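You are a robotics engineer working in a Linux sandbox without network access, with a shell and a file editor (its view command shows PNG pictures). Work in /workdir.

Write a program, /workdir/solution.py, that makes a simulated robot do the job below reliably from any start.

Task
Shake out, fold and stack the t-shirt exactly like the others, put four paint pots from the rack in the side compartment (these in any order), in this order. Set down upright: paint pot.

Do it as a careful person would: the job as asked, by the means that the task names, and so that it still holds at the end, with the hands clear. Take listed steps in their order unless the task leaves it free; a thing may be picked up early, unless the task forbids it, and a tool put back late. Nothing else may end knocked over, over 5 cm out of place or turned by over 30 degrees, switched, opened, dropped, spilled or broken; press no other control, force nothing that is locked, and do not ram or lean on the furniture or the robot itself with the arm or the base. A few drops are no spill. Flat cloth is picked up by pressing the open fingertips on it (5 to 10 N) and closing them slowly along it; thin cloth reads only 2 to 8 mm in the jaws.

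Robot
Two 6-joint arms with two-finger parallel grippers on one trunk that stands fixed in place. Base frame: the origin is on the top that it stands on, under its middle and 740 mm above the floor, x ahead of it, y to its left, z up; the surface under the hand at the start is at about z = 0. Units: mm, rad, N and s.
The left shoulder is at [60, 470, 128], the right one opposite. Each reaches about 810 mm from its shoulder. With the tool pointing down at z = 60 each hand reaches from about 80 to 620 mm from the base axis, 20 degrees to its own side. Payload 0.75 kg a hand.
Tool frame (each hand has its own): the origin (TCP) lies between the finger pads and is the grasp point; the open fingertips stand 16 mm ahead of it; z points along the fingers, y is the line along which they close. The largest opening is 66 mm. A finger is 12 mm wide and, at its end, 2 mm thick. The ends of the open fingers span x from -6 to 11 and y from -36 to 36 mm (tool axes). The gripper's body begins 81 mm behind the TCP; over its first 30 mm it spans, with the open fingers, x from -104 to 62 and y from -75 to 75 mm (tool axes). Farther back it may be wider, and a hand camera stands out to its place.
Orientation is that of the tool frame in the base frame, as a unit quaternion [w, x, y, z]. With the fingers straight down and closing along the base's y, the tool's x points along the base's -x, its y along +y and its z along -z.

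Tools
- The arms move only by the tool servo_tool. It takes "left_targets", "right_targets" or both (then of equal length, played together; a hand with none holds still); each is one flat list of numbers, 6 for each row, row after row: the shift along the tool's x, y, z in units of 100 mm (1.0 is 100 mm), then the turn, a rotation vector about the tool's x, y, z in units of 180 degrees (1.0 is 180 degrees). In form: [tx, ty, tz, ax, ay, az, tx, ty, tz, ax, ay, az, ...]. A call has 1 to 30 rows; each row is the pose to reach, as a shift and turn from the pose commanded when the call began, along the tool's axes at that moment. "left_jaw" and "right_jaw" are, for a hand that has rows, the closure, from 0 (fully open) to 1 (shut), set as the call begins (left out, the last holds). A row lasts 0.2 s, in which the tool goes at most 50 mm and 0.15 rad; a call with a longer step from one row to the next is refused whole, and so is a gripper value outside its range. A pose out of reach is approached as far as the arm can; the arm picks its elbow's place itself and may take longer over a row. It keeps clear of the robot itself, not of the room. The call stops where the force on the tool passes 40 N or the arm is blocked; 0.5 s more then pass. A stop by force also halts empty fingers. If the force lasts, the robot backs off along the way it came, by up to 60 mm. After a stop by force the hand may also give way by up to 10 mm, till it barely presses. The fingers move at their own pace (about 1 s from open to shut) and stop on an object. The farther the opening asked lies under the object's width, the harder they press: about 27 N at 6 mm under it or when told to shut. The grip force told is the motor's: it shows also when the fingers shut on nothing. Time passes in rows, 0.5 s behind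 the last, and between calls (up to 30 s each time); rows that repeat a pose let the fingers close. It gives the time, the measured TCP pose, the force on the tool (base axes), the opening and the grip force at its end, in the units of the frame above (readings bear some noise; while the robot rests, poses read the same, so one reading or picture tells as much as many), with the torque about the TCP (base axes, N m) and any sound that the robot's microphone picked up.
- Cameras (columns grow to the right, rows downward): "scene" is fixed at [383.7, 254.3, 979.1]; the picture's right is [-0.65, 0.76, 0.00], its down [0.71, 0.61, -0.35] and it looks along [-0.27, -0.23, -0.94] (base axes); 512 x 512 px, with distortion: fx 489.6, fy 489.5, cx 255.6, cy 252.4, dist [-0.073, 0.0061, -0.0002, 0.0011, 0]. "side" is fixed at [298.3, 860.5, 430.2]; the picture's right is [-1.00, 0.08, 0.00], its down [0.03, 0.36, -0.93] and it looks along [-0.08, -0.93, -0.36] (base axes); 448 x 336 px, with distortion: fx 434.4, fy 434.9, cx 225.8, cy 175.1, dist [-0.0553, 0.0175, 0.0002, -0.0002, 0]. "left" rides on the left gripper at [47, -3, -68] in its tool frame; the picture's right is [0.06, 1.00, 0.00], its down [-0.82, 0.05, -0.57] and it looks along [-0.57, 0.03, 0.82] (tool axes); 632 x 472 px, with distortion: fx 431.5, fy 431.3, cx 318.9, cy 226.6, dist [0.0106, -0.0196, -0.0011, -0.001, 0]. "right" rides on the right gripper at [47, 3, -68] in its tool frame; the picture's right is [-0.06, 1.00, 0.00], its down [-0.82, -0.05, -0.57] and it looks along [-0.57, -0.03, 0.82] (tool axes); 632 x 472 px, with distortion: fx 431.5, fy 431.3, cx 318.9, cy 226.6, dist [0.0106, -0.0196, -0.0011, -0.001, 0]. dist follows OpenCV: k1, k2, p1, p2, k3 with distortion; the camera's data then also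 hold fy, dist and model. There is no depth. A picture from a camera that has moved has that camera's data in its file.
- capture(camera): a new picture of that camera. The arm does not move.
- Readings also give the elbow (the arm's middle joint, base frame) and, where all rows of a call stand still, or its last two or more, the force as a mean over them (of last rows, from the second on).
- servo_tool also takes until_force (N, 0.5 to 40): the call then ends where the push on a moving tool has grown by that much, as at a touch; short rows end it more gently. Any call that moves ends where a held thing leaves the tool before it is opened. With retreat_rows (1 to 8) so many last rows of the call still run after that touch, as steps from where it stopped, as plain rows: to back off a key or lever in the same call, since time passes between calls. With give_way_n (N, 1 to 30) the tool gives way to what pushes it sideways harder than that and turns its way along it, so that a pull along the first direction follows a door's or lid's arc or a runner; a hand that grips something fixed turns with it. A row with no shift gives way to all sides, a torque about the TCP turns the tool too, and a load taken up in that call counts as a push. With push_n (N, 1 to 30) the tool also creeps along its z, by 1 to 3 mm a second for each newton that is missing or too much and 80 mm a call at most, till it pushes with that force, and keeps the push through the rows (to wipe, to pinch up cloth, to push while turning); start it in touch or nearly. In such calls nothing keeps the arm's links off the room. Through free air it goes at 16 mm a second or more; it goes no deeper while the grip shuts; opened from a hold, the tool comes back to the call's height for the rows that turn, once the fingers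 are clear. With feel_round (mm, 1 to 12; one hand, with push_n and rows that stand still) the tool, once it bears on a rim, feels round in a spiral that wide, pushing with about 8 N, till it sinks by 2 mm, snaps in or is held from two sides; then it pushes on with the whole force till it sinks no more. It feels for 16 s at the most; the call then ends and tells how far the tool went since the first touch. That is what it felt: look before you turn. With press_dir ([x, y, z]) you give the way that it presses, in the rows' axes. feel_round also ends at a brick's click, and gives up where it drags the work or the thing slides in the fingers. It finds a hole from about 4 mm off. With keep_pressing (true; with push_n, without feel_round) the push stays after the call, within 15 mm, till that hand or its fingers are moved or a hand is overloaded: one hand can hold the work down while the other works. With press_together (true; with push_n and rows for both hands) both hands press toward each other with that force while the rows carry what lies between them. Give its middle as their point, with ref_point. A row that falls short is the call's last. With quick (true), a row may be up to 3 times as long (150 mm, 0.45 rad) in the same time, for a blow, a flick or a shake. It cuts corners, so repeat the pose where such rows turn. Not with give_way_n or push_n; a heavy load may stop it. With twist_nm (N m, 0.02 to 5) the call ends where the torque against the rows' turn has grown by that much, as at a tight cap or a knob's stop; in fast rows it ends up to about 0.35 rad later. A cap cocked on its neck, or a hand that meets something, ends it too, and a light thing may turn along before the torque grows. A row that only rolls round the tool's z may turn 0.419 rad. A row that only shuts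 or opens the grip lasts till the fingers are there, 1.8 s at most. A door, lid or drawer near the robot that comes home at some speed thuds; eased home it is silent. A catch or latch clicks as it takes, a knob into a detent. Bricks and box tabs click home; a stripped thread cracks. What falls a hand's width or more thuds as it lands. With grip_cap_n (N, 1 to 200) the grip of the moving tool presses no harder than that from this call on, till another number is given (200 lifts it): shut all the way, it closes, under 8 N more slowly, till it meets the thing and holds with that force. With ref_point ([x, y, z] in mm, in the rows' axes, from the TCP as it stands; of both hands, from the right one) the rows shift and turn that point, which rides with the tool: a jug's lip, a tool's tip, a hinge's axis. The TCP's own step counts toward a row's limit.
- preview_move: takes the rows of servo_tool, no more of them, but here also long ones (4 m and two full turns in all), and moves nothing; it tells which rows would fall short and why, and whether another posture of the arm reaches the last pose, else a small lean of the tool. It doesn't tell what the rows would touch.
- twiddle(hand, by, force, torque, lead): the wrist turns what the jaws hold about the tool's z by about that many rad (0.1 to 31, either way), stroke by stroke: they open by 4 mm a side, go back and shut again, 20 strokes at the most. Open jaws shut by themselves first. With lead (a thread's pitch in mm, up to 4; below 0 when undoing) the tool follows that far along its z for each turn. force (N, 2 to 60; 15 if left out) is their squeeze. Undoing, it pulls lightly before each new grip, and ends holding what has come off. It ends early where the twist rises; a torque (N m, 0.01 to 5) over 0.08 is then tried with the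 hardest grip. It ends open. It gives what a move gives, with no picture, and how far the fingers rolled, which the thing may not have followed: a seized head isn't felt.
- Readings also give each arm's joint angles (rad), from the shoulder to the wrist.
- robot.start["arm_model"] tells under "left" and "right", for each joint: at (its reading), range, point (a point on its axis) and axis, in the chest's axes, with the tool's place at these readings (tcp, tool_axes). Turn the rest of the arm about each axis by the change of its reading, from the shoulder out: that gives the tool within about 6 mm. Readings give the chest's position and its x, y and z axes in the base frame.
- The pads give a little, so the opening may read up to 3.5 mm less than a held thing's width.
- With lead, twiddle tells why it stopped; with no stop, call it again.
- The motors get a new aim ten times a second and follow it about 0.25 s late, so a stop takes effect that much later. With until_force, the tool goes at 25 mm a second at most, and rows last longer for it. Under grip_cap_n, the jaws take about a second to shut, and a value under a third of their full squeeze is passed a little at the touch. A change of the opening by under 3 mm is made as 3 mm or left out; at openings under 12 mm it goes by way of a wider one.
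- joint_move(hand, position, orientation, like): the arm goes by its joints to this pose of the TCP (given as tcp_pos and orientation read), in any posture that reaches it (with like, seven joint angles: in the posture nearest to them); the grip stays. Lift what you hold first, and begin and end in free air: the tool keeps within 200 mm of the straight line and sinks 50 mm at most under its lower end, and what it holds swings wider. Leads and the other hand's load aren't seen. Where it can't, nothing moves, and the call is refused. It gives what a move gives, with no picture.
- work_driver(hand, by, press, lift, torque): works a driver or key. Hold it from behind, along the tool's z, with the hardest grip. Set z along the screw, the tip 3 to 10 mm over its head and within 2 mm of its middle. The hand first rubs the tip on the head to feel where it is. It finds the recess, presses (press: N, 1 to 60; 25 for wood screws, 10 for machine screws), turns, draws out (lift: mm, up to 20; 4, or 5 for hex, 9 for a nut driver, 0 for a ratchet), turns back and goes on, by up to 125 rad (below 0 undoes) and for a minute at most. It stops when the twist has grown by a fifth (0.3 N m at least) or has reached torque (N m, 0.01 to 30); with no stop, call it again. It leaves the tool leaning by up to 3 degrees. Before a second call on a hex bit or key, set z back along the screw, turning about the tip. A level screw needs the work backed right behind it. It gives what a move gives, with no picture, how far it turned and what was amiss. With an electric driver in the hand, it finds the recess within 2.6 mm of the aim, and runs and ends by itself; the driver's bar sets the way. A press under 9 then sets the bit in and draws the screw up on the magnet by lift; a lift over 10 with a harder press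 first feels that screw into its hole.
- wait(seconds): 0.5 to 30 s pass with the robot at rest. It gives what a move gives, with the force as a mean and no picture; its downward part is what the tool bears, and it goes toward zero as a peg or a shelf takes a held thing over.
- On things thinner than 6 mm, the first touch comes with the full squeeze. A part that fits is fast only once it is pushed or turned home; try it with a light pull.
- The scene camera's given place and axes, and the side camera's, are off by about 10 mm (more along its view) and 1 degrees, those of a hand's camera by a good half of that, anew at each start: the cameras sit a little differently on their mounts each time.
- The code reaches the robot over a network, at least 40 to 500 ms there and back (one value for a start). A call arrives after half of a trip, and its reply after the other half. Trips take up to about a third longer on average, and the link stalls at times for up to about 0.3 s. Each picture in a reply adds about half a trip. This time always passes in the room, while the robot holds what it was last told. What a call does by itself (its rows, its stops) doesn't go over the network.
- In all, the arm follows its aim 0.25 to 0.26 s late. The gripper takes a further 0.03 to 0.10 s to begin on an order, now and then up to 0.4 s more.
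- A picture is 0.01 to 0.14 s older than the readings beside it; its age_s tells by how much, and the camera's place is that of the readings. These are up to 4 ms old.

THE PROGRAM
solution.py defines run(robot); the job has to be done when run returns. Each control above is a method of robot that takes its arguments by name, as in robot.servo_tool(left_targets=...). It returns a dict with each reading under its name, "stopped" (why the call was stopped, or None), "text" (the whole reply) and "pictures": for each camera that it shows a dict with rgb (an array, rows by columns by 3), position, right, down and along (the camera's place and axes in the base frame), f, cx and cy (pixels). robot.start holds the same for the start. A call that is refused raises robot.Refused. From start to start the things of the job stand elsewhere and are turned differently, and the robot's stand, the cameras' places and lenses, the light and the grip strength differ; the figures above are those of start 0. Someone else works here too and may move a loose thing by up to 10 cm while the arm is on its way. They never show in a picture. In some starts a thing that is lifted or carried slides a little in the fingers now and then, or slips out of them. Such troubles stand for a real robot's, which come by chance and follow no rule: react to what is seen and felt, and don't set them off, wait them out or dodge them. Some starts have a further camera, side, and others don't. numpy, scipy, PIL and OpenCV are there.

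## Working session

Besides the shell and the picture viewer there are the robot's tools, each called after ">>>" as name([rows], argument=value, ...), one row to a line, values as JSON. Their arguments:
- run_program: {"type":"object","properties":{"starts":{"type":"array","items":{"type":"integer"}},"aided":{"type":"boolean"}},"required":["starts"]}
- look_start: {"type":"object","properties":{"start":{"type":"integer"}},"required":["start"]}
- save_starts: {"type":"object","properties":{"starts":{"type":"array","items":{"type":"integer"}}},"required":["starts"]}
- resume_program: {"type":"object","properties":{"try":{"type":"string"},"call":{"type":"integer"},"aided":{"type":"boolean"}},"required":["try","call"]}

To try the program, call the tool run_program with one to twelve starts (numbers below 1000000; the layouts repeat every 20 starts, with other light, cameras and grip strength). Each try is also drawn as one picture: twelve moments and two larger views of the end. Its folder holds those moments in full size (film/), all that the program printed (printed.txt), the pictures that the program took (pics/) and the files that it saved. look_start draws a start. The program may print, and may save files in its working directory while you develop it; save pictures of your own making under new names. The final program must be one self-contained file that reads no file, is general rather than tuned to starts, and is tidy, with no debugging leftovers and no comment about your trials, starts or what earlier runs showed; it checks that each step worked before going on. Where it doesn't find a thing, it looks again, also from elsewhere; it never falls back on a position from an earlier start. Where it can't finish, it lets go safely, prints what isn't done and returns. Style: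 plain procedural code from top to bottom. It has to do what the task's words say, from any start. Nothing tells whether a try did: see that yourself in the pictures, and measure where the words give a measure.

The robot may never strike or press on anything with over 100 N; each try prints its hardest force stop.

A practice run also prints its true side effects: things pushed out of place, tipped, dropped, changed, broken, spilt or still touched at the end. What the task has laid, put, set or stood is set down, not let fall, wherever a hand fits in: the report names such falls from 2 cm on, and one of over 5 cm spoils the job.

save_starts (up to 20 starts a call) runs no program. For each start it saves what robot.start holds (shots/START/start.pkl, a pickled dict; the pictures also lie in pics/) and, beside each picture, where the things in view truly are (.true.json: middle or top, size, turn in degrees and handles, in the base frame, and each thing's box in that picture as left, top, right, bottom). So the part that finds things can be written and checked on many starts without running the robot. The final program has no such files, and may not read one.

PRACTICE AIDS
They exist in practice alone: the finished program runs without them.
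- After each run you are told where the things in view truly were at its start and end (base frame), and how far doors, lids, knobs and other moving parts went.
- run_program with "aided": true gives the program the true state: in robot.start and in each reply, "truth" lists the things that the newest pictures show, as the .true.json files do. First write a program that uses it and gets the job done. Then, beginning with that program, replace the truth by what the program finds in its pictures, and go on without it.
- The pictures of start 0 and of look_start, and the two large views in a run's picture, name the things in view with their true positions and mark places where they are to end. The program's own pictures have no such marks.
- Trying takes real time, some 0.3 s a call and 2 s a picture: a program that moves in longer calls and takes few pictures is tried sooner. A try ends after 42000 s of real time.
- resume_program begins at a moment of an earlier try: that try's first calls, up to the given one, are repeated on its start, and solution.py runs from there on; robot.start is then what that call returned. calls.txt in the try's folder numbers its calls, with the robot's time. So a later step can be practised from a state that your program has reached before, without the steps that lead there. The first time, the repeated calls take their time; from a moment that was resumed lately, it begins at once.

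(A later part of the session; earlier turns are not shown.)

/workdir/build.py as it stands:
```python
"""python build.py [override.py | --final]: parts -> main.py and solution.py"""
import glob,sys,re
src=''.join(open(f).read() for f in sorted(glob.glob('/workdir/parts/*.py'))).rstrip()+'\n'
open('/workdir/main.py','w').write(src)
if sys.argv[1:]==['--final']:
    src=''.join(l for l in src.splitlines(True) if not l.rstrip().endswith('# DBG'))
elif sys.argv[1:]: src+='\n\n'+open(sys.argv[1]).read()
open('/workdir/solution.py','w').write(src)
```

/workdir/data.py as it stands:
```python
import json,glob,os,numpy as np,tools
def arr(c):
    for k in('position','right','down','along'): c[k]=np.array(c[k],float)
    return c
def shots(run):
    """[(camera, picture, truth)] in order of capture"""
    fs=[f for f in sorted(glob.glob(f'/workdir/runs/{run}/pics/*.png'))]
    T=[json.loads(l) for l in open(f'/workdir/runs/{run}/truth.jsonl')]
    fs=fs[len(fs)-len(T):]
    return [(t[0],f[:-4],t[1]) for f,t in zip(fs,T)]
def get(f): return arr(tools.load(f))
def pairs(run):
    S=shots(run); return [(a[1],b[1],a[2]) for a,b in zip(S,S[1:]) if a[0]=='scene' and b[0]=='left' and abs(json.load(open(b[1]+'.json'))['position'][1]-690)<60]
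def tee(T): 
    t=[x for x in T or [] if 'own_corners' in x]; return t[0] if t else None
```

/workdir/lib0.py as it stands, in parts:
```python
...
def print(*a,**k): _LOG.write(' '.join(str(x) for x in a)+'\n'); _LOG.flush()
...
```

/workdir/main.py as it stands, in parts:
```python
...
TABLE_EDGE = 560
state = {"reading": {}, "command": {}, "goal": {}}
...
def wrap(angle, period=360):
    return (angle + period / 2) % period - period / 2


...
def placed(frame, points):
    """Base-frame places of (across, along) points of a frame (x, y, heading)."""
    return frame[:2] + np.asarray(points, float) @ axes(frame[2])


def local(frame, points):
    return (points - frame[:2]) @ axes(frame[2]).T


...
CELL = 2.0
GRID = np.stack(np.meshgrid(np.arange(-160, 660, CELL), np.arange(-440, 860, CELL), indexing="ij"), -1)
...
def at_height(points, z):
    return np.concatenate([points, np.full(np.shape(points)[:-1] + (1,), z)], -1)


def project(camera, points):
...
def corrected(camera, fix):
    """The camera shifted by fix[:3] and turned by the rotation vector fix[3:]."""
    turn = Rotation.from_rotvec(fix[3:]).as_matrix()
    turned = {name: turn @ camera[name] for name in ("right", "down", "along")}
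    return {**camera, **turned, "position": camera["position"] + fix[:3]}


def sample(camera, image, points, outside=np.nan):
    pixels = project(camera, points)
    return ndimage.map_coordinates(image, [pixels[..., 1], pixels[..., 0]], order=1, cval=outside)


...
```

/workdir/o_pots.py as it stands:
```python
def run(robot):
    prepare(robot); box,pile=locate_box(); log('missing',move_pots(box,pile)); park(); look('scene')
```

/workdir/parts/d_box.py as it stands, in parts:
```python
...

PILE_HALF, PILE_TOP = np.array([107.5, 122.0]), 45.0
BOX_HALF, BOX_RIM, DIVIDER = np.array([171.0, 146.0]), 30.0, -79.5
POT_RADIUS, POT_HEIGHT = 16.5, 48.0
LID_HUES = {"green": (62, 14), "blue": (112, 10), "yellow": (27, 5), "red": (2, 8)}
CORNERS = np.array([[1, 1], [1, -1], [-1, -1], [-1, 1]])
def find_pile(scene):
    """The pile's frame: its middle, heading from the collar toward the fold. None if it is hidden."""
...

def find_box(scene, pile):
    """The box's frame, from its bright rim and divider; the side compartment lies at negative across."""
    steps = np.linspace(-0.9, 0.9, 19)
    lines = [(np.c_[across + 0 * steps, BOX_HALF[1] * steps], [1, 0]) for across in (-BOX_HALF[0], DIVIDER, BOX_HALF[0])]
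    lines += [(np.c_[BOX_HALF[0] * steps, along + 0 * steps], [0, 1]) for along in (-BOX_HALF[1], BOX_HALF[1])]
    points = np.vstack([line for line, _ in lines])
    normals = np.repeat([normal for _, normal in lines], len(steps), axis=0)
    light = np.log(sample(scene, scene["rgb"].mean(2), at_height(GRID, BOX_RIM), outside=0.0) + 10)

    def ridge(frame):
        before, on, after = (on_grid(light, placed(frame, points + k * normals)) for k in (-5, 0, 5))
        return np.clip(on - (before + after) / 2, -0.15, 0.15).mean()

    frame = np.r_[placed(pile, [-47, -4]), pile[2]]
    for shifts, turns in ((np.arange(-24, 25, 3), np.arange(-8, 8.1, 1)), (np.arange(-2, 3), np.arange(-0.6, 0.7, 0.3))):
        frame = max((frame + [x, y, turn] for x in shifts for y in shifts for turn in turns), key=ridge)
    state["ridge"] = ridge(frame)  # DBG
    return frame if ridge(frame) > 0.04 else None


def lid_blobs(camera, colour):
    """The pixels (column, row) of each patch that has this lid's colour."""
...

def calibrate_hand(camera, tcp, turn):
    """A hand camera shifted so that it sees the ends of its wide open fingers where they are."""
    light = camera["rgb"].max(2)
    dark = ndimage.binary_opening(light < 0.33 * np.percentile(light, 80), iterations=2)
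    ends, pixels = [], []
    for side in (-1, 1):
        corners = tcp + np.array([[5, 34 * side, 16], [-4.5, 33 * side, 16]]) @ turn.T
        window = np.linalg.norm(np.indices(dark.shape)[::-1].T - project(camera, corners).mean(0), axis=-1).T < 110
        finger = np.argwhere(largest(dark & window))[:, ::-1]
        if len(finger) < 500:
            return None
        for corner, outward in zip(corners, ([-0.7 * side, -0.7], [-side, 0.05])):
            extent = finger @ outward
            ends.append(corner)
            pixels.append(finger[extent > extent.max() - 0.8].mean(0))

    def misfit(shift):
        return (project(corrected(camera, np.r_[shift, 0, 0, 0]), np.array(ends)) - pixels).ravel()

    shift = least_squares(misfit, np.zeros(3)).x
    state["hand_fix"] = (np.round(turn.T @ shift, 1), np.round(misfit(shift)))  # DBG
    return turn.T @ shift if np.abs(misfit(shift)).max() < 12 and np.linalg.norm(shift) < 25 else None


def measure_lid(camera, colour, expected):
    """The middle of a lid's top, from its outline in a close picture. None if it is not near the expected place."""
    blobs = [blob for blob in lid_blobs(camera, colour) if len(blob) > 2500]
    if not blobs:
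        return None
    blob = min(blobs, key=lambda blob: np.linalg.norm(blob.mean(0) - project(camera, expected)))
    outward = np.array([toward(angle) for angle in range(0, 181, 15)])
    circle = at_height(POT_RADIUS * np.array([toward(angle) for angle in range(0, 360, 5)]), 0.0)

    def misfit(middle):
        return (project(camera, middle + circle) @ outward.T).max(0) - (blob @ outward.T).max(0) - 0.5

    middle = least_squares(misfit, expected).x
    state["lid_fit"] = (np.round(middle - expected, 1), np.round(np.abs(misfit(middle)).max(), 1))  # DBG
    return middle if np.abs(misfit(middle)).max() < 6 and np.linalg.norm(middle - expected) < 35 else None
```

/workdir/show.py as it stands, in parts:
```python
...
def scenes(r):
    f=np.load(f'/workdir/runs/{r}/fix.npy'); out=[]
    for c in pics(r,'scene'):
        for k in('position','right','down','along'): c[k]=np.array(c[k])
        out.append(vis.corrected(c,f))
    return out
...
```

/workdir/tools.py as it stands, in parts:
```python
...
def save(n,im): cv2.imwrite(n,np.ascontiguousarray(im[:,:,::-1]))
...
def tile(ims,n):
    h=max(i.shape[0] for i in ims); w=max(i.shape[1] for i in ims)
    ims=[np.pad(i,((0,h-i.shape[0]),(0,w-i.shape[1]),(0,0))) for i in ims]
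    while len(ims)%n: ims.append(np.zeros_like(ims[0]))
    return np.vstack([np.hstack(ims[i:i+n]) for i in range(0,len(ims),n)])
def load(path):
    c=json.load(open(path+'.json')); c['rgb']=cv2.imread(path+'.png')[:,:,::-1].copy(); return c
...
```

```bash
cd /workdir && cut -c1-230 runs/010_start26/log.txt | sed 's/| l \[[^|]*|/|/' | head -100; for s in 20 21 22 23 24 25 27; do echo == $s; grep -E 'POTS|SETB|hand|BOX' runs/010_start$s/log.txt | sed 's/array//g' | cut -c1-200; done
```

```text
#1[2s] joint t=3.4  | r [349 -40 235] e=[0 0 0] F=[-3 -6 -3] w=65.9
#2[1s] joint t=5.8  | r [ 282 -428  280] e=[2 2 0] F=[5 2 4] w=65.9
#3 cap scene TRUE [[272, 268, 2], [341, 314, 5], [394, 293, 1], [216, 312, 1]] [374, 418, 9] 0.17 88.0
BOX [ 347.6 -131.7   -1. ] pile [ 364.6 -198.6    1.3] 0.12
#4 cap scene TRUE [[272, 268, 2], [341, 314, 5], [394, 293, 1], [216, 312, 1]] [374, 418, 9] 0.17 88.0
POTS {'green': array([146.3,  10.1]), 'blue': array([143.4, -50. ]), 'yellow': array([ 139. , -111.5]), 'red': array([ 135.8, -171.4])} []
#5[1s] servo t=9.9  | r [147   7 104] e=[ 1 -3 10] F=[0 1 3] w=65.9
#6 cap right TRUE [[272, 268, 2], [341, 314, 5], [394, 293, 1], [216, 312, 1]] [374, 418, 9] 0.17 88.0
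   hand (array([-1.3, -1.9,  2.1]), array([-2., -0.,  2., -0.,  2., -0., -2.,  0.]))
   lid green (array([  6.5, -11.4,   4.9]), 0.7)
#7[1s] servo t=11.0  | r [149  -1  79] e=[-3 -2  5] F=[0 6 2] w=65.9
#8 cap right TRUE [[272, 268, 2], [341, 314, 5], [394, 293, 1], [216, 312, 1]] [374, 418, 9] 0.17 88.0
   lid (array([1.4, 0.7, 0.1]), 1.0) miss [  5.3   0.2 -35. ]
#9[1s] servo t=12.3  | r [153   1  48] e=[-4 -1  9] F=[0 1 3] w=65.9
#10 cap right TRUE [[272, 268, 2], [341, 314, 5], [394, 293, 1], [216, 312, 1]] [374, 418, 9] 0.17 88.0
   lid (array([1.3, 1.6, 0.1]), 1.7) miss [ 2.3  0.3 -3.9]
#11[1s] servo t=15.0  | r [154   0  45] e=[-3 -1  6] F=[0 9 4] w=31.1
#12[3s] servo t=18.5  | r [387  -8  65] e=[-3 -2  4] F=[-12 -17  -3] w=31.1
#13[2s] servo t=19.6  | r [392  -6  49] e=[-1 -3 18] F=[ 2  3 11] w=31.1
   press ('right', [2.0, -0.6, 10.2], 15.0)
#14[1s] servo t=20.6  | r [394  -7  49] e=[ 2 -3 18] F=[ -8 -13   8] w=47.4
#15[1s] servo t=21.9  | r [392  -5 140] e=[  0  -1 -10] F=[ 1  0 -5] w=48.1
#16[1s] servo t=24.5  | r [ 280 -429  280] e=[0 1 0] F=[5 1 4] w=65.9
#17 cap scene TRUE [[272, 268, 2], [341, 314, 5], [394, 293, 1], [216, 312, 1]] [374, 418, 9] 0.17 88.0
POTS {'green': array([388.3,  10. ]), 'blue': array([143.2, -53.5]), 'yellow': array([ 139.2, -114.8]), 'red': array([ 135.7, -174.8])} ['green']
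#18[1s] servo t=27.6  | r [144 -54 102] e=[1 0 8] F=[0 0 2] w=65.9
#19 cap right TRUE [[272, 268, 2], [341, 314, 5], [394, 293, 1], [216, 312, 1]] [374, 418, 9] 0.17 88.0
   lid blue (array([  4.9, -10.6,   3.8]), 0.7)
#20[1s] servo t=28.7  | r [145 -64  79] e=[-3  0  4] F=[0 5 1] w=65.9
#21 cap right TRUE [[272, 268, 2], [341, 314, 5], [394, 293, 1], [216, 312, 1]] [374, 418, 9] 0.17 88.0
   lid (array([ 1.6,  0.9, -0.2]), 0.9) miss [  5.1   0.7 -36.5]
#22[1s] servo t=30.0  | r [149 -63  46] e=[-3  0  7] F=[0 1 3] w=65.9
#23 cap right TRUE [[272, 268, 2], [341, 314, 5], [394, 293, 1], [216, 312, 1]] [374, 418, 9] 0.17 88.0
   lid (array([1.6, 1. , 0.9]), 1.4) miss [ 2.   1.2 -2.2]
#24[1s] servo t=32.5  | r [150 -66  42] e=[-3 -3  3] F=[-1 -6  0] w=31.1
#25[3s] servo t=36.0  | r [340  -6  70] e=[-2 -1 11] F=[1 1 3] w=31.1
#26[1s] servo t=37.0  | r [341  -4  40] e=[-3 -1 17] F=[ 3  6 11] w=31.1
   press ('right', [-1.2, 0.5, 2.7], 8.4)
#27[1s] servo t=38.1  | r [343  -5  39] e=[-1 -2 16] F=[1 1 9] w=47.4
#28[1s] servo t=39.3  | r [344  -4 141] e=[ 0 -1 -9] F=[ 0  1 -5] w=47.7
#29[1s] servo t=42.0  | r [ 281 -428  277] e=[ 1  2 -3] F=[5 1 1] w=65.9
#30 cap scene TRUE [[272, 268, 2], [341, 314, 5], [394, 293, 1], [216, 312, 1]] [374, 418, 9] 0.17 88.0
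POTS {'green': array([390.6,  16. ]), 'blue': array([337.2,  12.5]), 'yellow': array([ 138.6, -118.1]), 'red': array([ 135.3, -178.2])} ['green', 'blue']
#31[1s] servo t=45.1  | r [ 140 -121  100] e=[ 1 -3  6] F=[0 1 2] w=65.9
#32 cap right TRUE [[272, 268, 2], [341, 314, 5], [394, 293, 1], [216, 312, 1]] [374, 418, 9] 0.17 88.0
   lid yellow (array([ 5. , -9.9,  5.4]), 0.6)
#33[1s] servo t=46.2  | r [ 140 -127   84] e=[-2 -2  5] F=[0 1 4] w=65.9
#34 cap right TRUE [[272, 268, 2], [341, 314, 5], [394, 293, 1], [216, 312, 1]] [374, 418, 9] 0.17 88.0
   lid (array([ 1.1,  0.8, -1. ]), 1.2) miss [  4.6  -0.  -40.5]
#35[1s] servo t=47.5  | r [ 146 -126   45] e=[-1  0  7] F=[0 1 3] w=65.9
#36 cap right TRUE [[272, 268, 2], [341, 314, 5], [394, 293, 1], [216, 312, 1]] [374, 418, 9] 0.17 88.0
   lid (array([ 1.9,  1.6, -0.4]), 1.5) miss [ 1.  -0.  -2.2]
#37[1s] servo t=49.8  | r [ 147 -128   42] e=[ 0 -2  4] F=[0 0 0] w=31.1
#38[3s] servo t=53.3  | r [290  -6  69] e=[-4 -2 10] F=[1 0 2] w=31.1
#39[1s] servo t=54.4  | r [293  -1  40] e=[-5  1 16] F=[-1  2 11] w=31.1
   press ('right', [-1.0, 2.5, 3.3], 9.3)
#40[1s] servo t=55.4  | r [294  -2  36] e=[-3  0 11] F=[0 0 6] w=47.4
#41[1s] servo t=56.7  | r [295  -4 141] e=[-2 -2 -9] F=[ 0  1 -5] w=47.7
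#42[1s] servo t=59.3  | r [ 280 -428  276] e=[ 0  2 -4] F=[ 0  0 -5] w=65.9
#43 cap scene TRUE [[272, 268, 2], [341, 314, 5], [394, 293, 1], [216, 312, 1]] [374, 418, 9] 0.17 88.0
POTS {'green': array([391.6,  18.7]), 'blue': array([338.3,  15.2]), 'yellow': array([287.3,  14.7]), 'red': array([ 134.9, -180.9])} ['green', 'blue', 'yellow']
#44[2s] servo t=62.4  | r [ 133 -183   98] e=[-2 -2  4] F=[1 1 2] w=65.9
#45 cap right TRUE [[272, 268, 2], [341, 314, 5], [394, 293, 1], [216, 312, 1]] [374, 418, 9] 0.17 88.0
   lid red (array([  3.9, -10. ,   4.2]), 0.6)
#46[0s] servo t=63.5  | r [ 136 -190   83] e=[-5 -1  4] F=[0 1 4] w=65.9
#47 cap right TRUE [[272, 268, 2], [341, 314, 5], [394, 293, 1], [216, 312, 1]] [374, 418, 9] 0.17 88.0
   lid (array([ 1.4,  1. , -0.5]), 1.0) miss [  4.2  -0.  -40. ]
#48[1s] servo t=64.8  | r [ 142 -190   43] e=[-3 -1  4] F=[-1  2  3] w=65.9
#49 cap right TRUE [[272, 268, 2], [341, 314, 5], [394, 293, 1], [216, 312, 1]] [374, 418, 9] 0.17 88.0
   lid (array([ 2. ,  1.4, -0. ]), 1.5) miss [-0.1  1.5 -0.2]
#50[1s] servo t=67.3  | r [ 144 -191   41] e=[-1 -2  2] F=[0 1 2] w=31.1
#51[3s] servo t=70.8  | r [242  -4  68] e=[-4 -1 10] F=[1 0 3] w=31.1
#52[2s] servo t=71.8  | r [254  -3  43] e=[ 4 -1 19] F=[ 3  4 13] w=31.1
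   press ('right', [8.1, -0.4, 6.3], 10.0)
#53[1s] servo t=72.9  | r [252  -5  34] e=[ 2 -3 10] F=[0 0 4] w=47.7
#54[1s] servo t=74.2  | r [252  -5 142] e=[ 2 -3 -8] F=[ 0  0 -4] w=47.7
#55[1s] servo t=76.8  | r [ 279 -427  276] e=[-1  3 -4] F=[ 0  0 -4] w=65.9
#56 cap scene TRUE [[272, 268, 2], [341, 314, 5], [394, 293, 1], [216, 312, 1]] [374, 418, 9] 0.17 88.0
POTS {'green': array([391.3,  18.9]), 'blue': array([337.5,  15.5]), 'yellow': array([293.6,  15.2]), 'red': array([262.3,  10.3])} ['green', 'blue', 'yellow', 'red']
missing []
#57 cap scene TRUE [[272, 268, 2], [341, 314, 5], [394, 293, 1], [216, 312, 1]] [374, 418, 9] 0.17 88.0
== 20
BOX [ 376.2 -121.4   -1.6] pile [ 379.3 -184.5   -2.3] 0.12
POTS {'green': ([165.9,  14.7]), 'blue': ([160.8, -45. ]), 'yellow': ([ 156.7, -106.2]), 'red': ([ 151.5, -166.1])} []
   hand (([-9.3, -4.9,  4.3]), ([-2., -3.,  2., -2.,  2.,  1., -3.,  3.]))
POTS {'green': ([422.5,   3.4]), 'blue': ([160.2, -48.4]), 'yellow': ([ 156.4, -109.4]), 'red': ([ 151.1, -169.6])} ['green']
POTS {'green': ([423.3,   3.5]), 'blue': ([377.1,   1.3]), 'yellow': ([ 155.9, -108.9]), 'red': ([ 151.1, -169.4])} ['green', 'blue']
POTS {'green': ([422.9,   4.5]), 'blue': ([377.4,   2.4]), 'yellow': ([326.3,   8.4]), 'red': ([ 150.1, -172.3])} ['green', 'blue', 'yellow']
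POTS {'green': ([423.6,   3.4]), 'blue': ([377.5,   2.5]), 'yellow': ([326.6,   8.6]), 'red': ([277.3,   4. ])} ['green', 'blue', 'yellow', 'red']
== 21
BOX [ 371.7 -157.1   -0.2] pile [ 379.1 -204.1    0.5] 0.11
POTS {'green': ([135. ,  -7.7]), 'blue': ([136.6, -67.4]), 'yellow': ([ 137.4, -129.6]), 'red': ([ 138.7, -189.6])} []
   hand (([-5.8,  3.5,  3. ]), ([-2., -3.,  2., -2.,  2., -1., -3.,  6.]))
POTS {'green': ([408.1, -25.9]), 'blue': ([137. , -71.4]), 'yellow': ([ 137.4, -133.1]), 'red': ([ 138.6, -193.1])} ['green']
POTS {'green': ([408.4, -25.9]), 'blue': ([359.6, -25. ]), 'yellow': ([ 137.1, -136.2]), 'red': ([ 138.4, -196.6])} ['green', 'blue']
POTS {'green': ([408.3, -26. ]), 'blue': ([359.5, -24.7]), 'yellow': ([313. , -23.3]), 'red': ([ 135.7, -198.5])} ['green', 'blue', 'yellow']
POTS {'green': ([408.6, -26.2]), 'blue': ([359.6, -25. ]), 'yellow': ([312.9, -23.5]), 'red': ([263.1, -24.3])} ['green', 'blue', 'yellow', 'red']
== 22
BOX [ 360.4 -143.7   -0.9] pile [ 365.6 -194.9   -4.6] 0.15
POTS {'green': ([155. ,  13.4]), 'blue': None, 'yellow': ([ 154.1, -108.5]), 'red': ([ 151.9, -168. ])} []
   hand (([-5.2,  3.6,  2.4]), ([-2.,  1.,  3., -0.,  1., -1., -2.,  1.]))
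POTS {'green': ([400.1,  -5.9]), 'blue': None, 'yellow': ([ 154.1, -110.2]), 'red': ([ 151.8, -169.9])} ['green']
POTS {'green': ([400.2,  -5.9]), 'blue': None, 'yellow': ([355. , -11.8]), 'red': ([ 153.1, -172.5])} ['green', 'yellow']
POTS {'green': ([400.1,  -6.1]), 'blue': None, 'yellow': ([355.1, -12. ]), 'red': ([304. , -10.7])} ['green', 'yellow', 'red']
== 23
BOX [ 374.4 -155.1    1.3] pile [ 382.7 -201.9    1.6] 0.15
POTS {'green': ([154.6,  -2.3]), 'blue': ([151.6, -62.3]), 'yellow': ([ 149.8, -124.3]), 'red': ([ 147.2, -183.5])} []
   hand (([-0.9,  3.9, -2.8]), ([-2., -2.,  3., -1.,  2., -0., -3.,  3.]))
POTS {'green': ([410.9, -28. ]), 'blue': ([151.5, -65.7]), 'yellow': ([ 149.3, -127. ]), 'red': ([ 147.1, -186.1])} ['green']
POTS {'green': ([411. , -27.5]), 'blue': ([364.5, -28.3]), 'yellow': ([ 148.9, -130.8]), 'red': ([ 146.3, -190.1])} ['green', 'blue']
POTS {'green': ([411. , -27.7]), 'blue': ([364.7, -28.6]), 'yellow': ([314.5, -30.9]), 'red': ([ 146. , -192.8])} ['green', 'blue', 'yellow']
POTS {'green': ([410.9, -27.4]), 'blue': ([364.7, -28.5]), 'yellow': ([314.3, -31.2]), 'red': ([267.4, -32.3])} ['green', 'blue', 'yellow', 'red']
== 24
BOX [ 372.2 -133.     5.9] pile [ 381.  -177.7    9.6] 0.15
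POTS {'green': ([134.9,   3.1]), 'blue': ([136.1, -56.7]), 'yellow': ([ 138.8, -118.7]), 'red': ([ 140.6, -177.8])} []
   hand (([-1.7, -1. , -0.7]), ([-2.,  2.,  3.,  2.,  2., -2., -2., -1.]))
POTS {'green': None, 'blue': ([136.1, -59. ]), 'yellow': ([ 138.5, -120.7]), 'red': ([ 140.2, -179.5])} []
#26[2s] servo t=36.2 stopped in row 3 (right hand): the force on the tool passed its limit at 42 N (the reading | l [402 660 342] e=[2 0 2] F=[0 0 0] w=66.0 | r [404   1  70] e=[ 5  3 64] F=[ -8 -10  
SETBACK stopped in row 3 (right hand): the force on the tool passed its limit at 42 N (the readings are from after the stop); the commanded pose is now the measured one
POTS {'green': None, 'blue': ([411.4, -17. ]), 'yellow': ([ 138.1, -123.3]), 'red': ([ 140. , -182.2])} ['blue']
POTS {'green': None, 'blue': ([411.8, -16.8]), 'yellow': ([350.7, -10. ]), 'red': ([ 139.2, -185.5])} ['blue', 'yellow']
POTS {'green': None, 'blue': ([411.5, -17. ]), 'yellow': ([350.9, -10.2]), 'red': ([304.7, -15.5])} ['blue', 'yellow', 'red']
== 25
BOX [ 367.6 -123.1    0.2] pile [ 371.  -170.     0.5] 0.15
POTS {'green': ([141.6,  -4. ]), 'blue': ([147.8, -63.6]), 'yellow': ([ 153.9, -125. ]), 'red': ([ 159.5, -183.6])} []
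   hand (([-12.3,  -4.6,  15.4]), ([-2., -0.,  3., -1.,  2.,  1., -2.,  0.]))
POTS {'green': None, 'blue': ([146.9, -66.5]), 'yellow': ([ 153.7, -127.9]), 'red': ([ 159.4, -187. ])} []
POTS {'green': None, 'blue': ([419.3,  -5.9]), 'yellow': ([ 153.4, -132. ]), 'red': ([ 159.7, -190.9])} ['blue']
POTS {'green': None, 'blue': ([419.6,  -5.6]), 'yellow': ([358. ,   0.3]), 'red': ([ 156.9, -194.3])} ['blue', 'yellow']
POTS {'green': None, 'blue': ([419.6,  -5.6]), 'yellow': ([357.8,   0.4]), 'red': ([310.1,   1. ])} ['blue', 'yellow', 'red']
== 27
BOX [ 357.8 -144.8   -2.6] pile [ 360.8 -191.9   -4.9] 0.15
POTS {'green': None, 'blue': ([148.4, -52.6]), 'yellow': ([ 152.6, -115. ]), 'red': ([ 152.3, -173.7])} []
   hand (([-3. ,  0.5, -8.4]), ([-2., -2.,  2., -1.,  2.,  1., -2.,  2.]))
POTS {'green': ([145.5,   3.3]), 'blue': None, 'yellow': ([ 151.8, -118.2]), 'red': ([ 151.9, -176.9])} []
#26[2s] servo t=36.3 stopped in row 3 (right hand): the force on the tool passed its limit at 45 N (the reading | l [402 660 342] e=[2 0 2] F=[0 0 0] w=66.1 | r [411 -17  69] e=[ 8  1 63] F=[-2 -2  1]
SETBACK stopped in row 3 (right hand): the force on the tool passed its limit at 45 N (the readings are from after the stop); the commanded pose is now the measured one
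POTS {'green': None, 'blue': None, 'yellow': ([ 152.2, -121. ]), 'red': ([ 152.2, -179.9])} []
POTS {'green': None, 'blue': None, 'yellow': ([425.9, -27.8]), 'red': ([ 151.5, -183.7])} ['yellow']
POTS {'green': None, 'blue': None, 'yellow': ([426.5, -30.7]), 'red': ([348.3,  -3.6])} ['yellow', 'red']
```

```bash
cd /workdir && cat > t12.py <<'EOF'
from data import *; from tools import *; import main as M, glob,re
ims=[]
for s in range(20,28):
    run=f'010_start{s}'; S=[x for x in shots(run) if x[0]=='scene']
    sc=M.corrected(get(S[-1][1]),np.load(f'runs/{run}/fix.npy')); sc1=M.corrected(get(S[2][1]),np.load(f'runs/{run}/fix.npy'))
    ims+= [top(c,z=50,x0=80,x1=560,y0=-220,y1=80,mm=1.7,grid=False) for c in (sc1,sc)]
    L=open(f'runs/{run}/log.txt').read().split('\n'); out=[]
    R=[np.array(re.search(r'\| r \[([^\]]*)\]',l).group(1).split(),float) for l in L if l.startswith('#') and 'servo' in l and re.search(r'w=4[67]\.\d$',l)]
    P=np.array([x['centre'] for x in S[-1][2] if x['name']=='paint pot'])
    print(s,[np.int32(P[np.argmin(np.linalg.norm(P-r,axis=1))]-r).tolist() for r in R if r[2]<100])
save('v/a.png',tile(ims,8))
EOF
python t12.py
```

```text
20 [[0, -5, 0]]
21 [[-4, 4, -10], [-4, 4, -8], [-1, 5, -9], [-4, 5, -10]]
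22 [[-3, 3, -12], [-4, 0, -11]]
23 [[0, -3, -6], [2, -2, -3], [-1, -3, -6], [2, -2, -6]]
24 [[-1, -2, -6], [-2, -3, -5]]
25 [[2, 0, -6], [-2, -3, -4], [-2, -3, -7]]
26 [[-1, 23, -21], [-4, 18, -11], [0, 13, -8], [-1, 12, -2]]
27 [[-3, 10, -3], [-8, -10, 6], [-6, 10, -4]]
```

View /workdir/v/a.png

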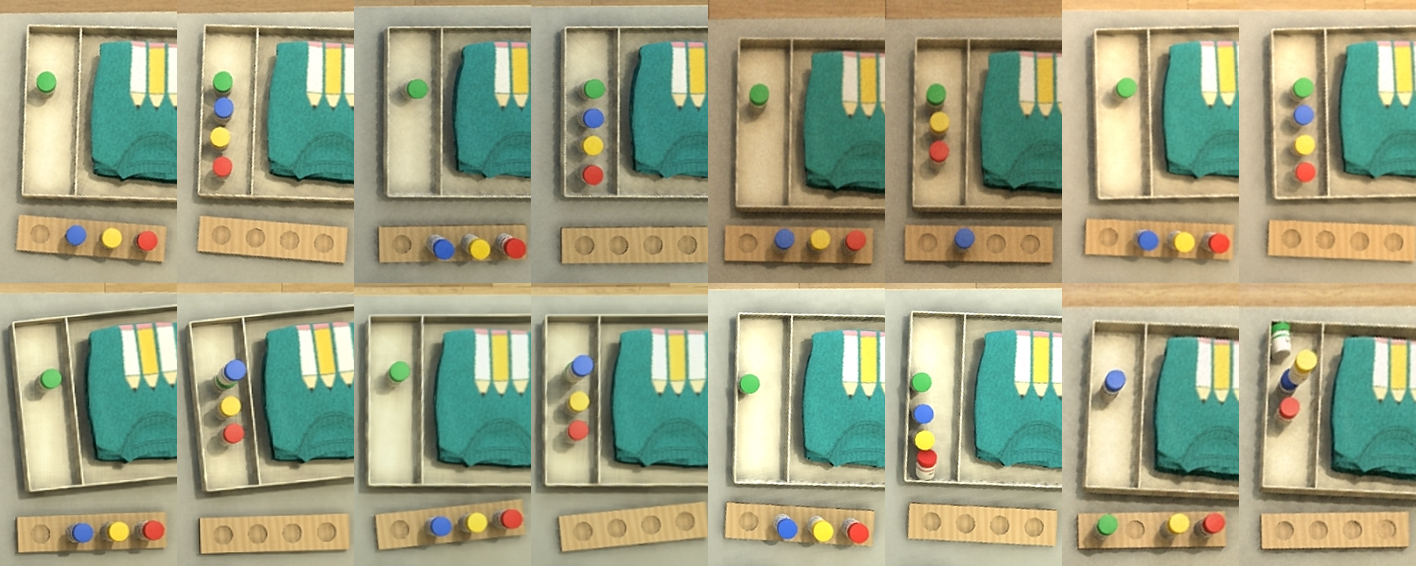

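```bash
cd /workdir && cat > t13.py <<'EOF'
from data import *; from tools import *; import main as M, glob,re,pickle
D=[]
for d in sorted(glob.glob('runs/007_*')+glob.glob('runs/010_*')):
    run=d[5:]; S=[x for x in shots(run) if x[0]=='scene']
    for x in (S[:1] if '007' in run else S):
        D.append((run,M.corrected(get(x[1]),np.load(d+'/fix.npy')),x[2]))
pickle.dump(D,open('/tmp/scenes.pkl','wb'))
st={}
for run,sc,T in D:
    rgb=sc['rgb'].astype(float); g=np.median(rgb.reshape(-1,3),0)
    tab=np.array([[x,y,0.] for x in range(-100,540,40) for y in range(80,260,20)]); g=np.nanmedian([M.sample(sc,rgb[...,k],tab) for k in range(3)],axis=1)
    for nm,w in(('raw',np.ones(3)),('wb',g.mean()/g)):
        hsv=cv2.cvtColor((rgb*w/255).astype(np.float32),cv2.COLOR_RGB2HSV)
        def at(p):
            u,v=np.int32(np.round(M.project(sc,np.array(p,float)))); return np.median(hsv[v-1:v+2,u-1:u+2].reshape(-1,3),0)/[1,1,g.mean()/255]
        for x in T:
            if x['name']=='paint pot' and x['tilt']<5 and x['centre'][2]<40:
                h=at(np.array(x['centre'])+[0,0,24]); h[0]=(h[0]+30)%360-30
                st.setdefault((nm,'red' if h[0]<20 else 'yellow' if h[0]<80 else 'green' if h[0]<170 else 'blue'),[]).append(h)
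            if x['name']=='rack': st.setdefault((nm,'rack'),[]).append(at(np.array(x['centre'])+[0,0,5]))
            if x['name']=='side compartment': st.setdefault((nm,'floor'),[]).append(at(np.array(x['top'])+[100,0,0]))
            if x['name']=='folded t-shirt' and x['centre'][2]>30: st.setdefault((nm,'teal'),[]).append(at(np.array(x['centre'])+[-20,70,10]))
for k in sorted(st): v=np.array(st[k]); print(k,len(v),np.round(v.min(0),2).tolist(),np.round(v.max(0),2).tolist())
EOF
python t13.py
```

```text
('raw', 'blue') 59 [220.27, 0.46, 1.11] [224.79, 0.7, 1.34]
('raw', 'floor') 65 [39.05, 0.13, 1.06] [90.0, 0.32, 1.59]
('raw', 'green') 56 [110.25, 0.1, 0.74] [150.0, 0.64, 1.22]
('raw', 'rack') 14 [34.29, 0.26, 1.0] [222.95, 0.52, 1.37]
('raw', 'red') 65 [5.28, 0.59, 1.29] [8.4, 0.8, 1.54]
('raw', 'teal') 67 [161.74, 0.55, 0.85] [174.15, 0.61, 0.94]
('raw', 'yellow') 71 [38.75, 0.14, 0.7] [75.0, 0.84, 1.62]
('wb', 'blue') 63 [223.78, 0.13, 0.71] [234.66, 0.74, 1.47]
('wb', 'floor') 65 [34.65, 0.01, 0.99] [134.5, 0.16, 1.45]
('wb', 'green') 55 [127.29, 0.44, 0.98] [132.83, 0.64, 1.19]
('wb', 'rack') 14 [33.79, 0.19, 0.97] [226.21, 0.59, 1.25]
('wb', 'red') 65 [1.35, 0.51, 1.21] [4.14, 0.77, 1.35]
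('wb', 'teal') 67 [182.42, 0.58, 0.86] [185.25, 0.63, 0.93]
('wb', 'yellow') 68 [34.5, 0.13, 0.77] [63.79, 0.81, 1.51]
```

```bash
cd /workdir && python - <<'EOF'
p='/workdir/parts/d_box.py'; s=open(p).read()
a=s.index('def find_box'); b=s.index('def calibrate_hand')
s=s[:a]+'''def rim_score(camera):
    """A function that tells how well a frame of the box lies on its bright rim and divider."""
    steps = np.linspace(-0.9, 0.9, 25)
    lines = [(np.c_[across + 0 * steps, BOX_HALF[1] * steps], [1, 0]) for across in (-BOX_HALF[0], DIVIDER, BOX_HALF[0])]
    lines += [(np.c_[BOX_HALF[0] * steps, along + 0 * steps], [0, 1]) for along in (-BOX_HALF[1], BOX_HALF[1])]
    points = np.vstack([line for line, _ in lines])
    normals = np.repeat([normal for _, normal in lines], len(steps), axis=0)
    light = np.log(camera["rgb"].mean(2) + 10)

    def score(frame):
        before, on, after = (sample(camera, light, at_height(placed(frame, points + k * normals), BOX_RIM))
                             for k in (-4, 0, 4))
        return np.nan_to_num(np.clip(on - np.maximum(before, after), -0.05, 0.15)).mean()

    return score


def find_box(scene, pile):
    """The frame of the box round the pile; its side compartment lies at negative across."""
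    def near_pile(x, y, angle):
        return np.r_[placed(np.r_[pile[:2] + [x, y], angle], -PILE_IN_BOX), angle]

    score, shifts = rim_score(scene), np.arange(-10, 11, 2)
    return max((near_pile(x, y, pile[2] + turn) for x in shifts for y in shifts for turn in np.arange(-8, 8.1, 0.75)),
               key=score)


def lid_mask(camera, colour):
    """The pixels that have this lid's colour, once the pale things in view are made grey."""
    rgb = camera["rgb"].astype(np.float32)
    pale = np.median(rgb[(rgb.min(2) > 0.7 * rgb.max(2)) & (rgb.max(2) > 80)], axis=0)
    hue, saturation, value = np.moveaxis(cv2.cvtColor(rgb / pale, cv2.COLOR_RGB2HSV), -1, 0)
    middle, spread = LID_HUES[colour]
    return (np.abs(wrap(hue - middle)) < spread) & (saturation > 0.33) & (value > 0.25)


def find_pot(camera, colour, pile):
    """Where the pot with this lid stands, or None."""
    lid = sample(camera, lid_mask(camera, colour) * 1.0, at_height(GRID, POT_HEIGHT + 2), outside=0.0)
    distance = CELL * np.linalg.norm(np.indices((31, 31)) - 15, axis=0)
    disc, ring = distance < 14, (distance > 24) & (distance < 30)
    score = cv2.filter2D(lid, -1, disc / disc.sum() - 2 * ring / ring.sum())
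    score[np.all(np.abs(local(pile, GRID)) < PILE_HALF, axis=-1) | (GRID[..., 0] > TABLE_EDGE)] = 0
    state['pot_score'] = score.max()  # DBG
    if score.max() < 0.7:
        return None
    best = GRID[np.unravel_index(np.argmax(score), score.shape)]
    return GRID[(lid > 0.5) & (np.linalg.norm(GRID - best, axis=-1) < 24)].mean(0)


'''+s[b:]
s=s.replace('''LID_HUES = {"green": (62, 14), "blue": (112, 10), "yellow": (27, 5), "red": (2, 8)}''','''LID_HUES = {"green": (128, 28), "blue": (228, 22), "yellow": (54, 12), "red": (0, 15)}''')
s=s.replace('''PILE_HALF, PILE_TOP = np.array([107.5, 122.0]), 45.0''','''PILE_HALF, PILE_IN_BOX, PILE_TOP = np.array([107.5, 122.0]), np.array([47.0, 4.0]), 45.0''')
s=s.replace('''    blobs = [blob for blob in lid_blobs(camera, colour) if len(blob) > 2500]
''','''    parts, _ = ndimage.label(ndimage.binary_opening(lid_mask(camera, colour), iterations=3))
    blobs = [np.argwhere(parts == k)[:, ::-1] for k in 1 + np.flatnonzero(np.bincount(parts.ravel())[1:] > 2500)]
''')
open(p,'w').write(s)
EOF
python build.py o_pots.py; cat > t14.py <<'EOF'
from data import *; from tools import *; import main as M, glob,re,pickle,time
from scipy.spatial.transform import Rotation as Rot
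D=pickle.load(open('/tmp/scenes.pkl','rb')); seen=set(); sc_ok=[]; 
for run,sc,T in D:
    P=max([x for x in T if x['name']=='folded t-shirt'],key=lambda x:x['centre'][2]); B=[x for x in T if x['name']=='gift box'][0]
    pile=np.r_[P['centre'][:2],P['yaw']-90]
    if run not in seen:
        seen.add(run); p=M.find_pile(sc); t=time.time(); b=M.find_box(sc,p); print(run,'pile',p-pile,'box',b-[*B['centre'][:2],B['yaw']-90],round(M.rim_score(sc)(b),3),round(time.time()-t,1))
    pots=np.array([x['centre'][:2] for x in T if x['name']=='paint pot'])
    for c in M.LID_HUES:
        a=M.find_pot(sc,c,pile)
        if a is None or np.linalg.norm(pots-a,axis=1).min()>7: print('   ',run,c,a,round(M.state['pot_score'],2))
        else: sc_ok.append(M.state['pot_score'])
print(np.sort(sc_ok)[:12].round(2).tolist())
for s in range(20,28):
    out=[]
    for x in shots(f'010_start{s}'):
        if x[0]!='right': continue
        c=get(x[1]); pots=np.array([t['centre'] for t in x[2] if t['name']=='paint pot'])
        e=c['position']+[0,47,0]; e=pots[np.argmin(np.linalg.norm(pots[:,:2]-e[:2],axis=1))]+[0,0,24]
        r=[M.state['lid_fit'][1] for k in M.LID_HUES if M.measure_lid(c,k,e) is not None]; out.append(r)
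    print(s,out)
EOF
python t14.py
```

```text
007_start0 pile [ 4.6 -1.4  1.6] box [ 1.8 -1.4  0.6] 0.073 0.5
007_start1 pile [ 5.4 -1.2 -0.4] box [ 1.5 -1.2 -0.1] 0.073 0.6
007_start10 pile [ 0.4 -0.6  4.3] box [ 2.2 -2.7  0.3] 0.072 0.5
007_start11 pile [ 3.8 -1.9  0.2] box [ 1.7 -1.8 -0. ] 0.075 0.5
007_start2 pile [ 2.4 -2.1  2.2] box [ 2.5 -4.  -0.3] 0.081 0.5
007_start3 pile [ 2.1 -3.3 -1.2] box [ 2.2 -1.4  0.1] 0.068 0.5
007_start4 pile [ 3.7 -0.9  2.4] box [ 2.1 -2.5 -0.3] 0.091 0.6
007_start5 pile [ 2.9 -4.  -5.8] box [ 0.9 -2.  -0.1] 0.097 0.5
007_start6 pile [ 3.9 -0.7  2.9] box [ 0.6 -0.7  0.1] 0.07 0.5
007_start7 pile [2.  1.9 3.5] box [ 2.6 -0.   1. ] 0.06 0.5
007_start8 pile [3.3 0.4 1.2] box [ 3.2  1.5 -0.1] 0.045 0.5
007_start9 pile [ 6.9 -4.1 -3.5] box [1.1 0.8 0. ] 0.065 0.5
010_start20 pile [ 5.3 -1.5 -1.3] box [ 3.   2.6 -0.1] 0.051 0.5
010_start21 pile [ 5.1 -1.1  0.5] box [ 1.1  0.9 -0. ] 0.056 0.4
010_start22 pile [ 6.6 -2.9 -4.6] box [4.1 1.2 0.4] 0.05 0.4
010_start23 pile [ 4.7 -1.9 -0.4] box [ 2.8 -2.   0.1] 0.066 0.4
010_start24 pile [ 2.  -0.7  3.6] box [ 2.  -2.4  0.1] 0.083 0.5
    010_start24 green None 0.17
    010_start24 blue [412.  -18.7] 1.0
    010_start24 green None 0.15
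    010_start24 blue [412.1 -18.7] 1.0
    010_start24 green None 0.13
    010_start24 blue [412.  -18.6] 1.0
    010_start24 green None 0.15
    010_start24 blue [412.1 -18.8] 1.0
010_start25 pile [ 2.  -3.  -0.5] box [ 2. -1.  0.] 0.059 0.5
    010_start25 green None 0.01
    010_start25 blue [420.5  -7.3] 1.0
    010_start25 green None 0.03
    010_start25 blue [420.6  -7.3] 1.0
    010_start25 green None 0.02
    010_start25 blue [420.7  -7.1] 1.0
    010_start25 green None 0.03
    010_start25 blue [420.7  -7.1] 1.0
010_start26 pile [2.6 0.4 2.3] box [1.2 0.4 0.3] 0.066 0.5
    010_start26 red [262.   10.1] 1.0
    010_start26 red [262.   10.1] 1.0
010_start27 pile [ 0.8 -0.9 -2.9] box [-0.2 -0.8  0.6] 0.048 0.5
    010_start27 green [430.9 -20.3] 1.0
    010_start27 blue None 0.61
    010_start27 green None 0.59
    010_start27 blue None 0.68
    010_start27 yellow [423.9 -31.3] 0.84
    010_start27 green None 0.57
    010_start27 blue None 0.65
    010_start27 yellow [425.2 -31.7] 0.95
    010_start27 green None 0.55
    010_start27 blue None 0.65
    010_start27 yellow [424.8 -31.2] 0.95
[0.94, 0.94, 0.97, 0.99, 1.0, 1.0, 1.0, 1.0, 1.0, 1.0, 1.0, 1.0]
20 [[0.6], [0.9], [0.8], [0.4], [0.6], [0.8], [1.0], [0.9], [0.7], [0.9], [1.9], [1.2], [0.7], [1.0], [1.2], [0.7]]
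21 [[0.4], [0.7], [0.5], [0.4], [0.6], [0.4], [0.7], [0.9], [0.8], [0.5], [1.0], [0.4]]
22 [[0.4], [0.6], [1.1], [0.9], [1.1], [1.1], [0.5], [1.1], [1.4]]
23 [[0.8], [0.8], [0.8], [0.6], [0.9], [1.2], [0.8], [0.7], [1.2], [0.5], [0.8], [1.0]]
24 [[0.8], [1.2], [1.0], [0.7], [0.8], [1.2], [0.6], [1.0], [1.3], [0.8], [0.9], [1.3]]
25 [[0.5], [0.6], [1.0], [0.3], [0.7], [1.3], [0.9], [0.8], [1.1], [0.5], [0.8], [1.4]]
26 [[0.7], [1.0], [1.8], [0.5], [1.1], [1.7], [0.8], [0.7], [1.6], [0.8], [1.2], [1.5]]
27 [[0.5], [0.7], [1.2], [0.5], [0.8], [0.6], [0.7], [0.6], [0.5], [0.6], [0.8], [1.1]]
```

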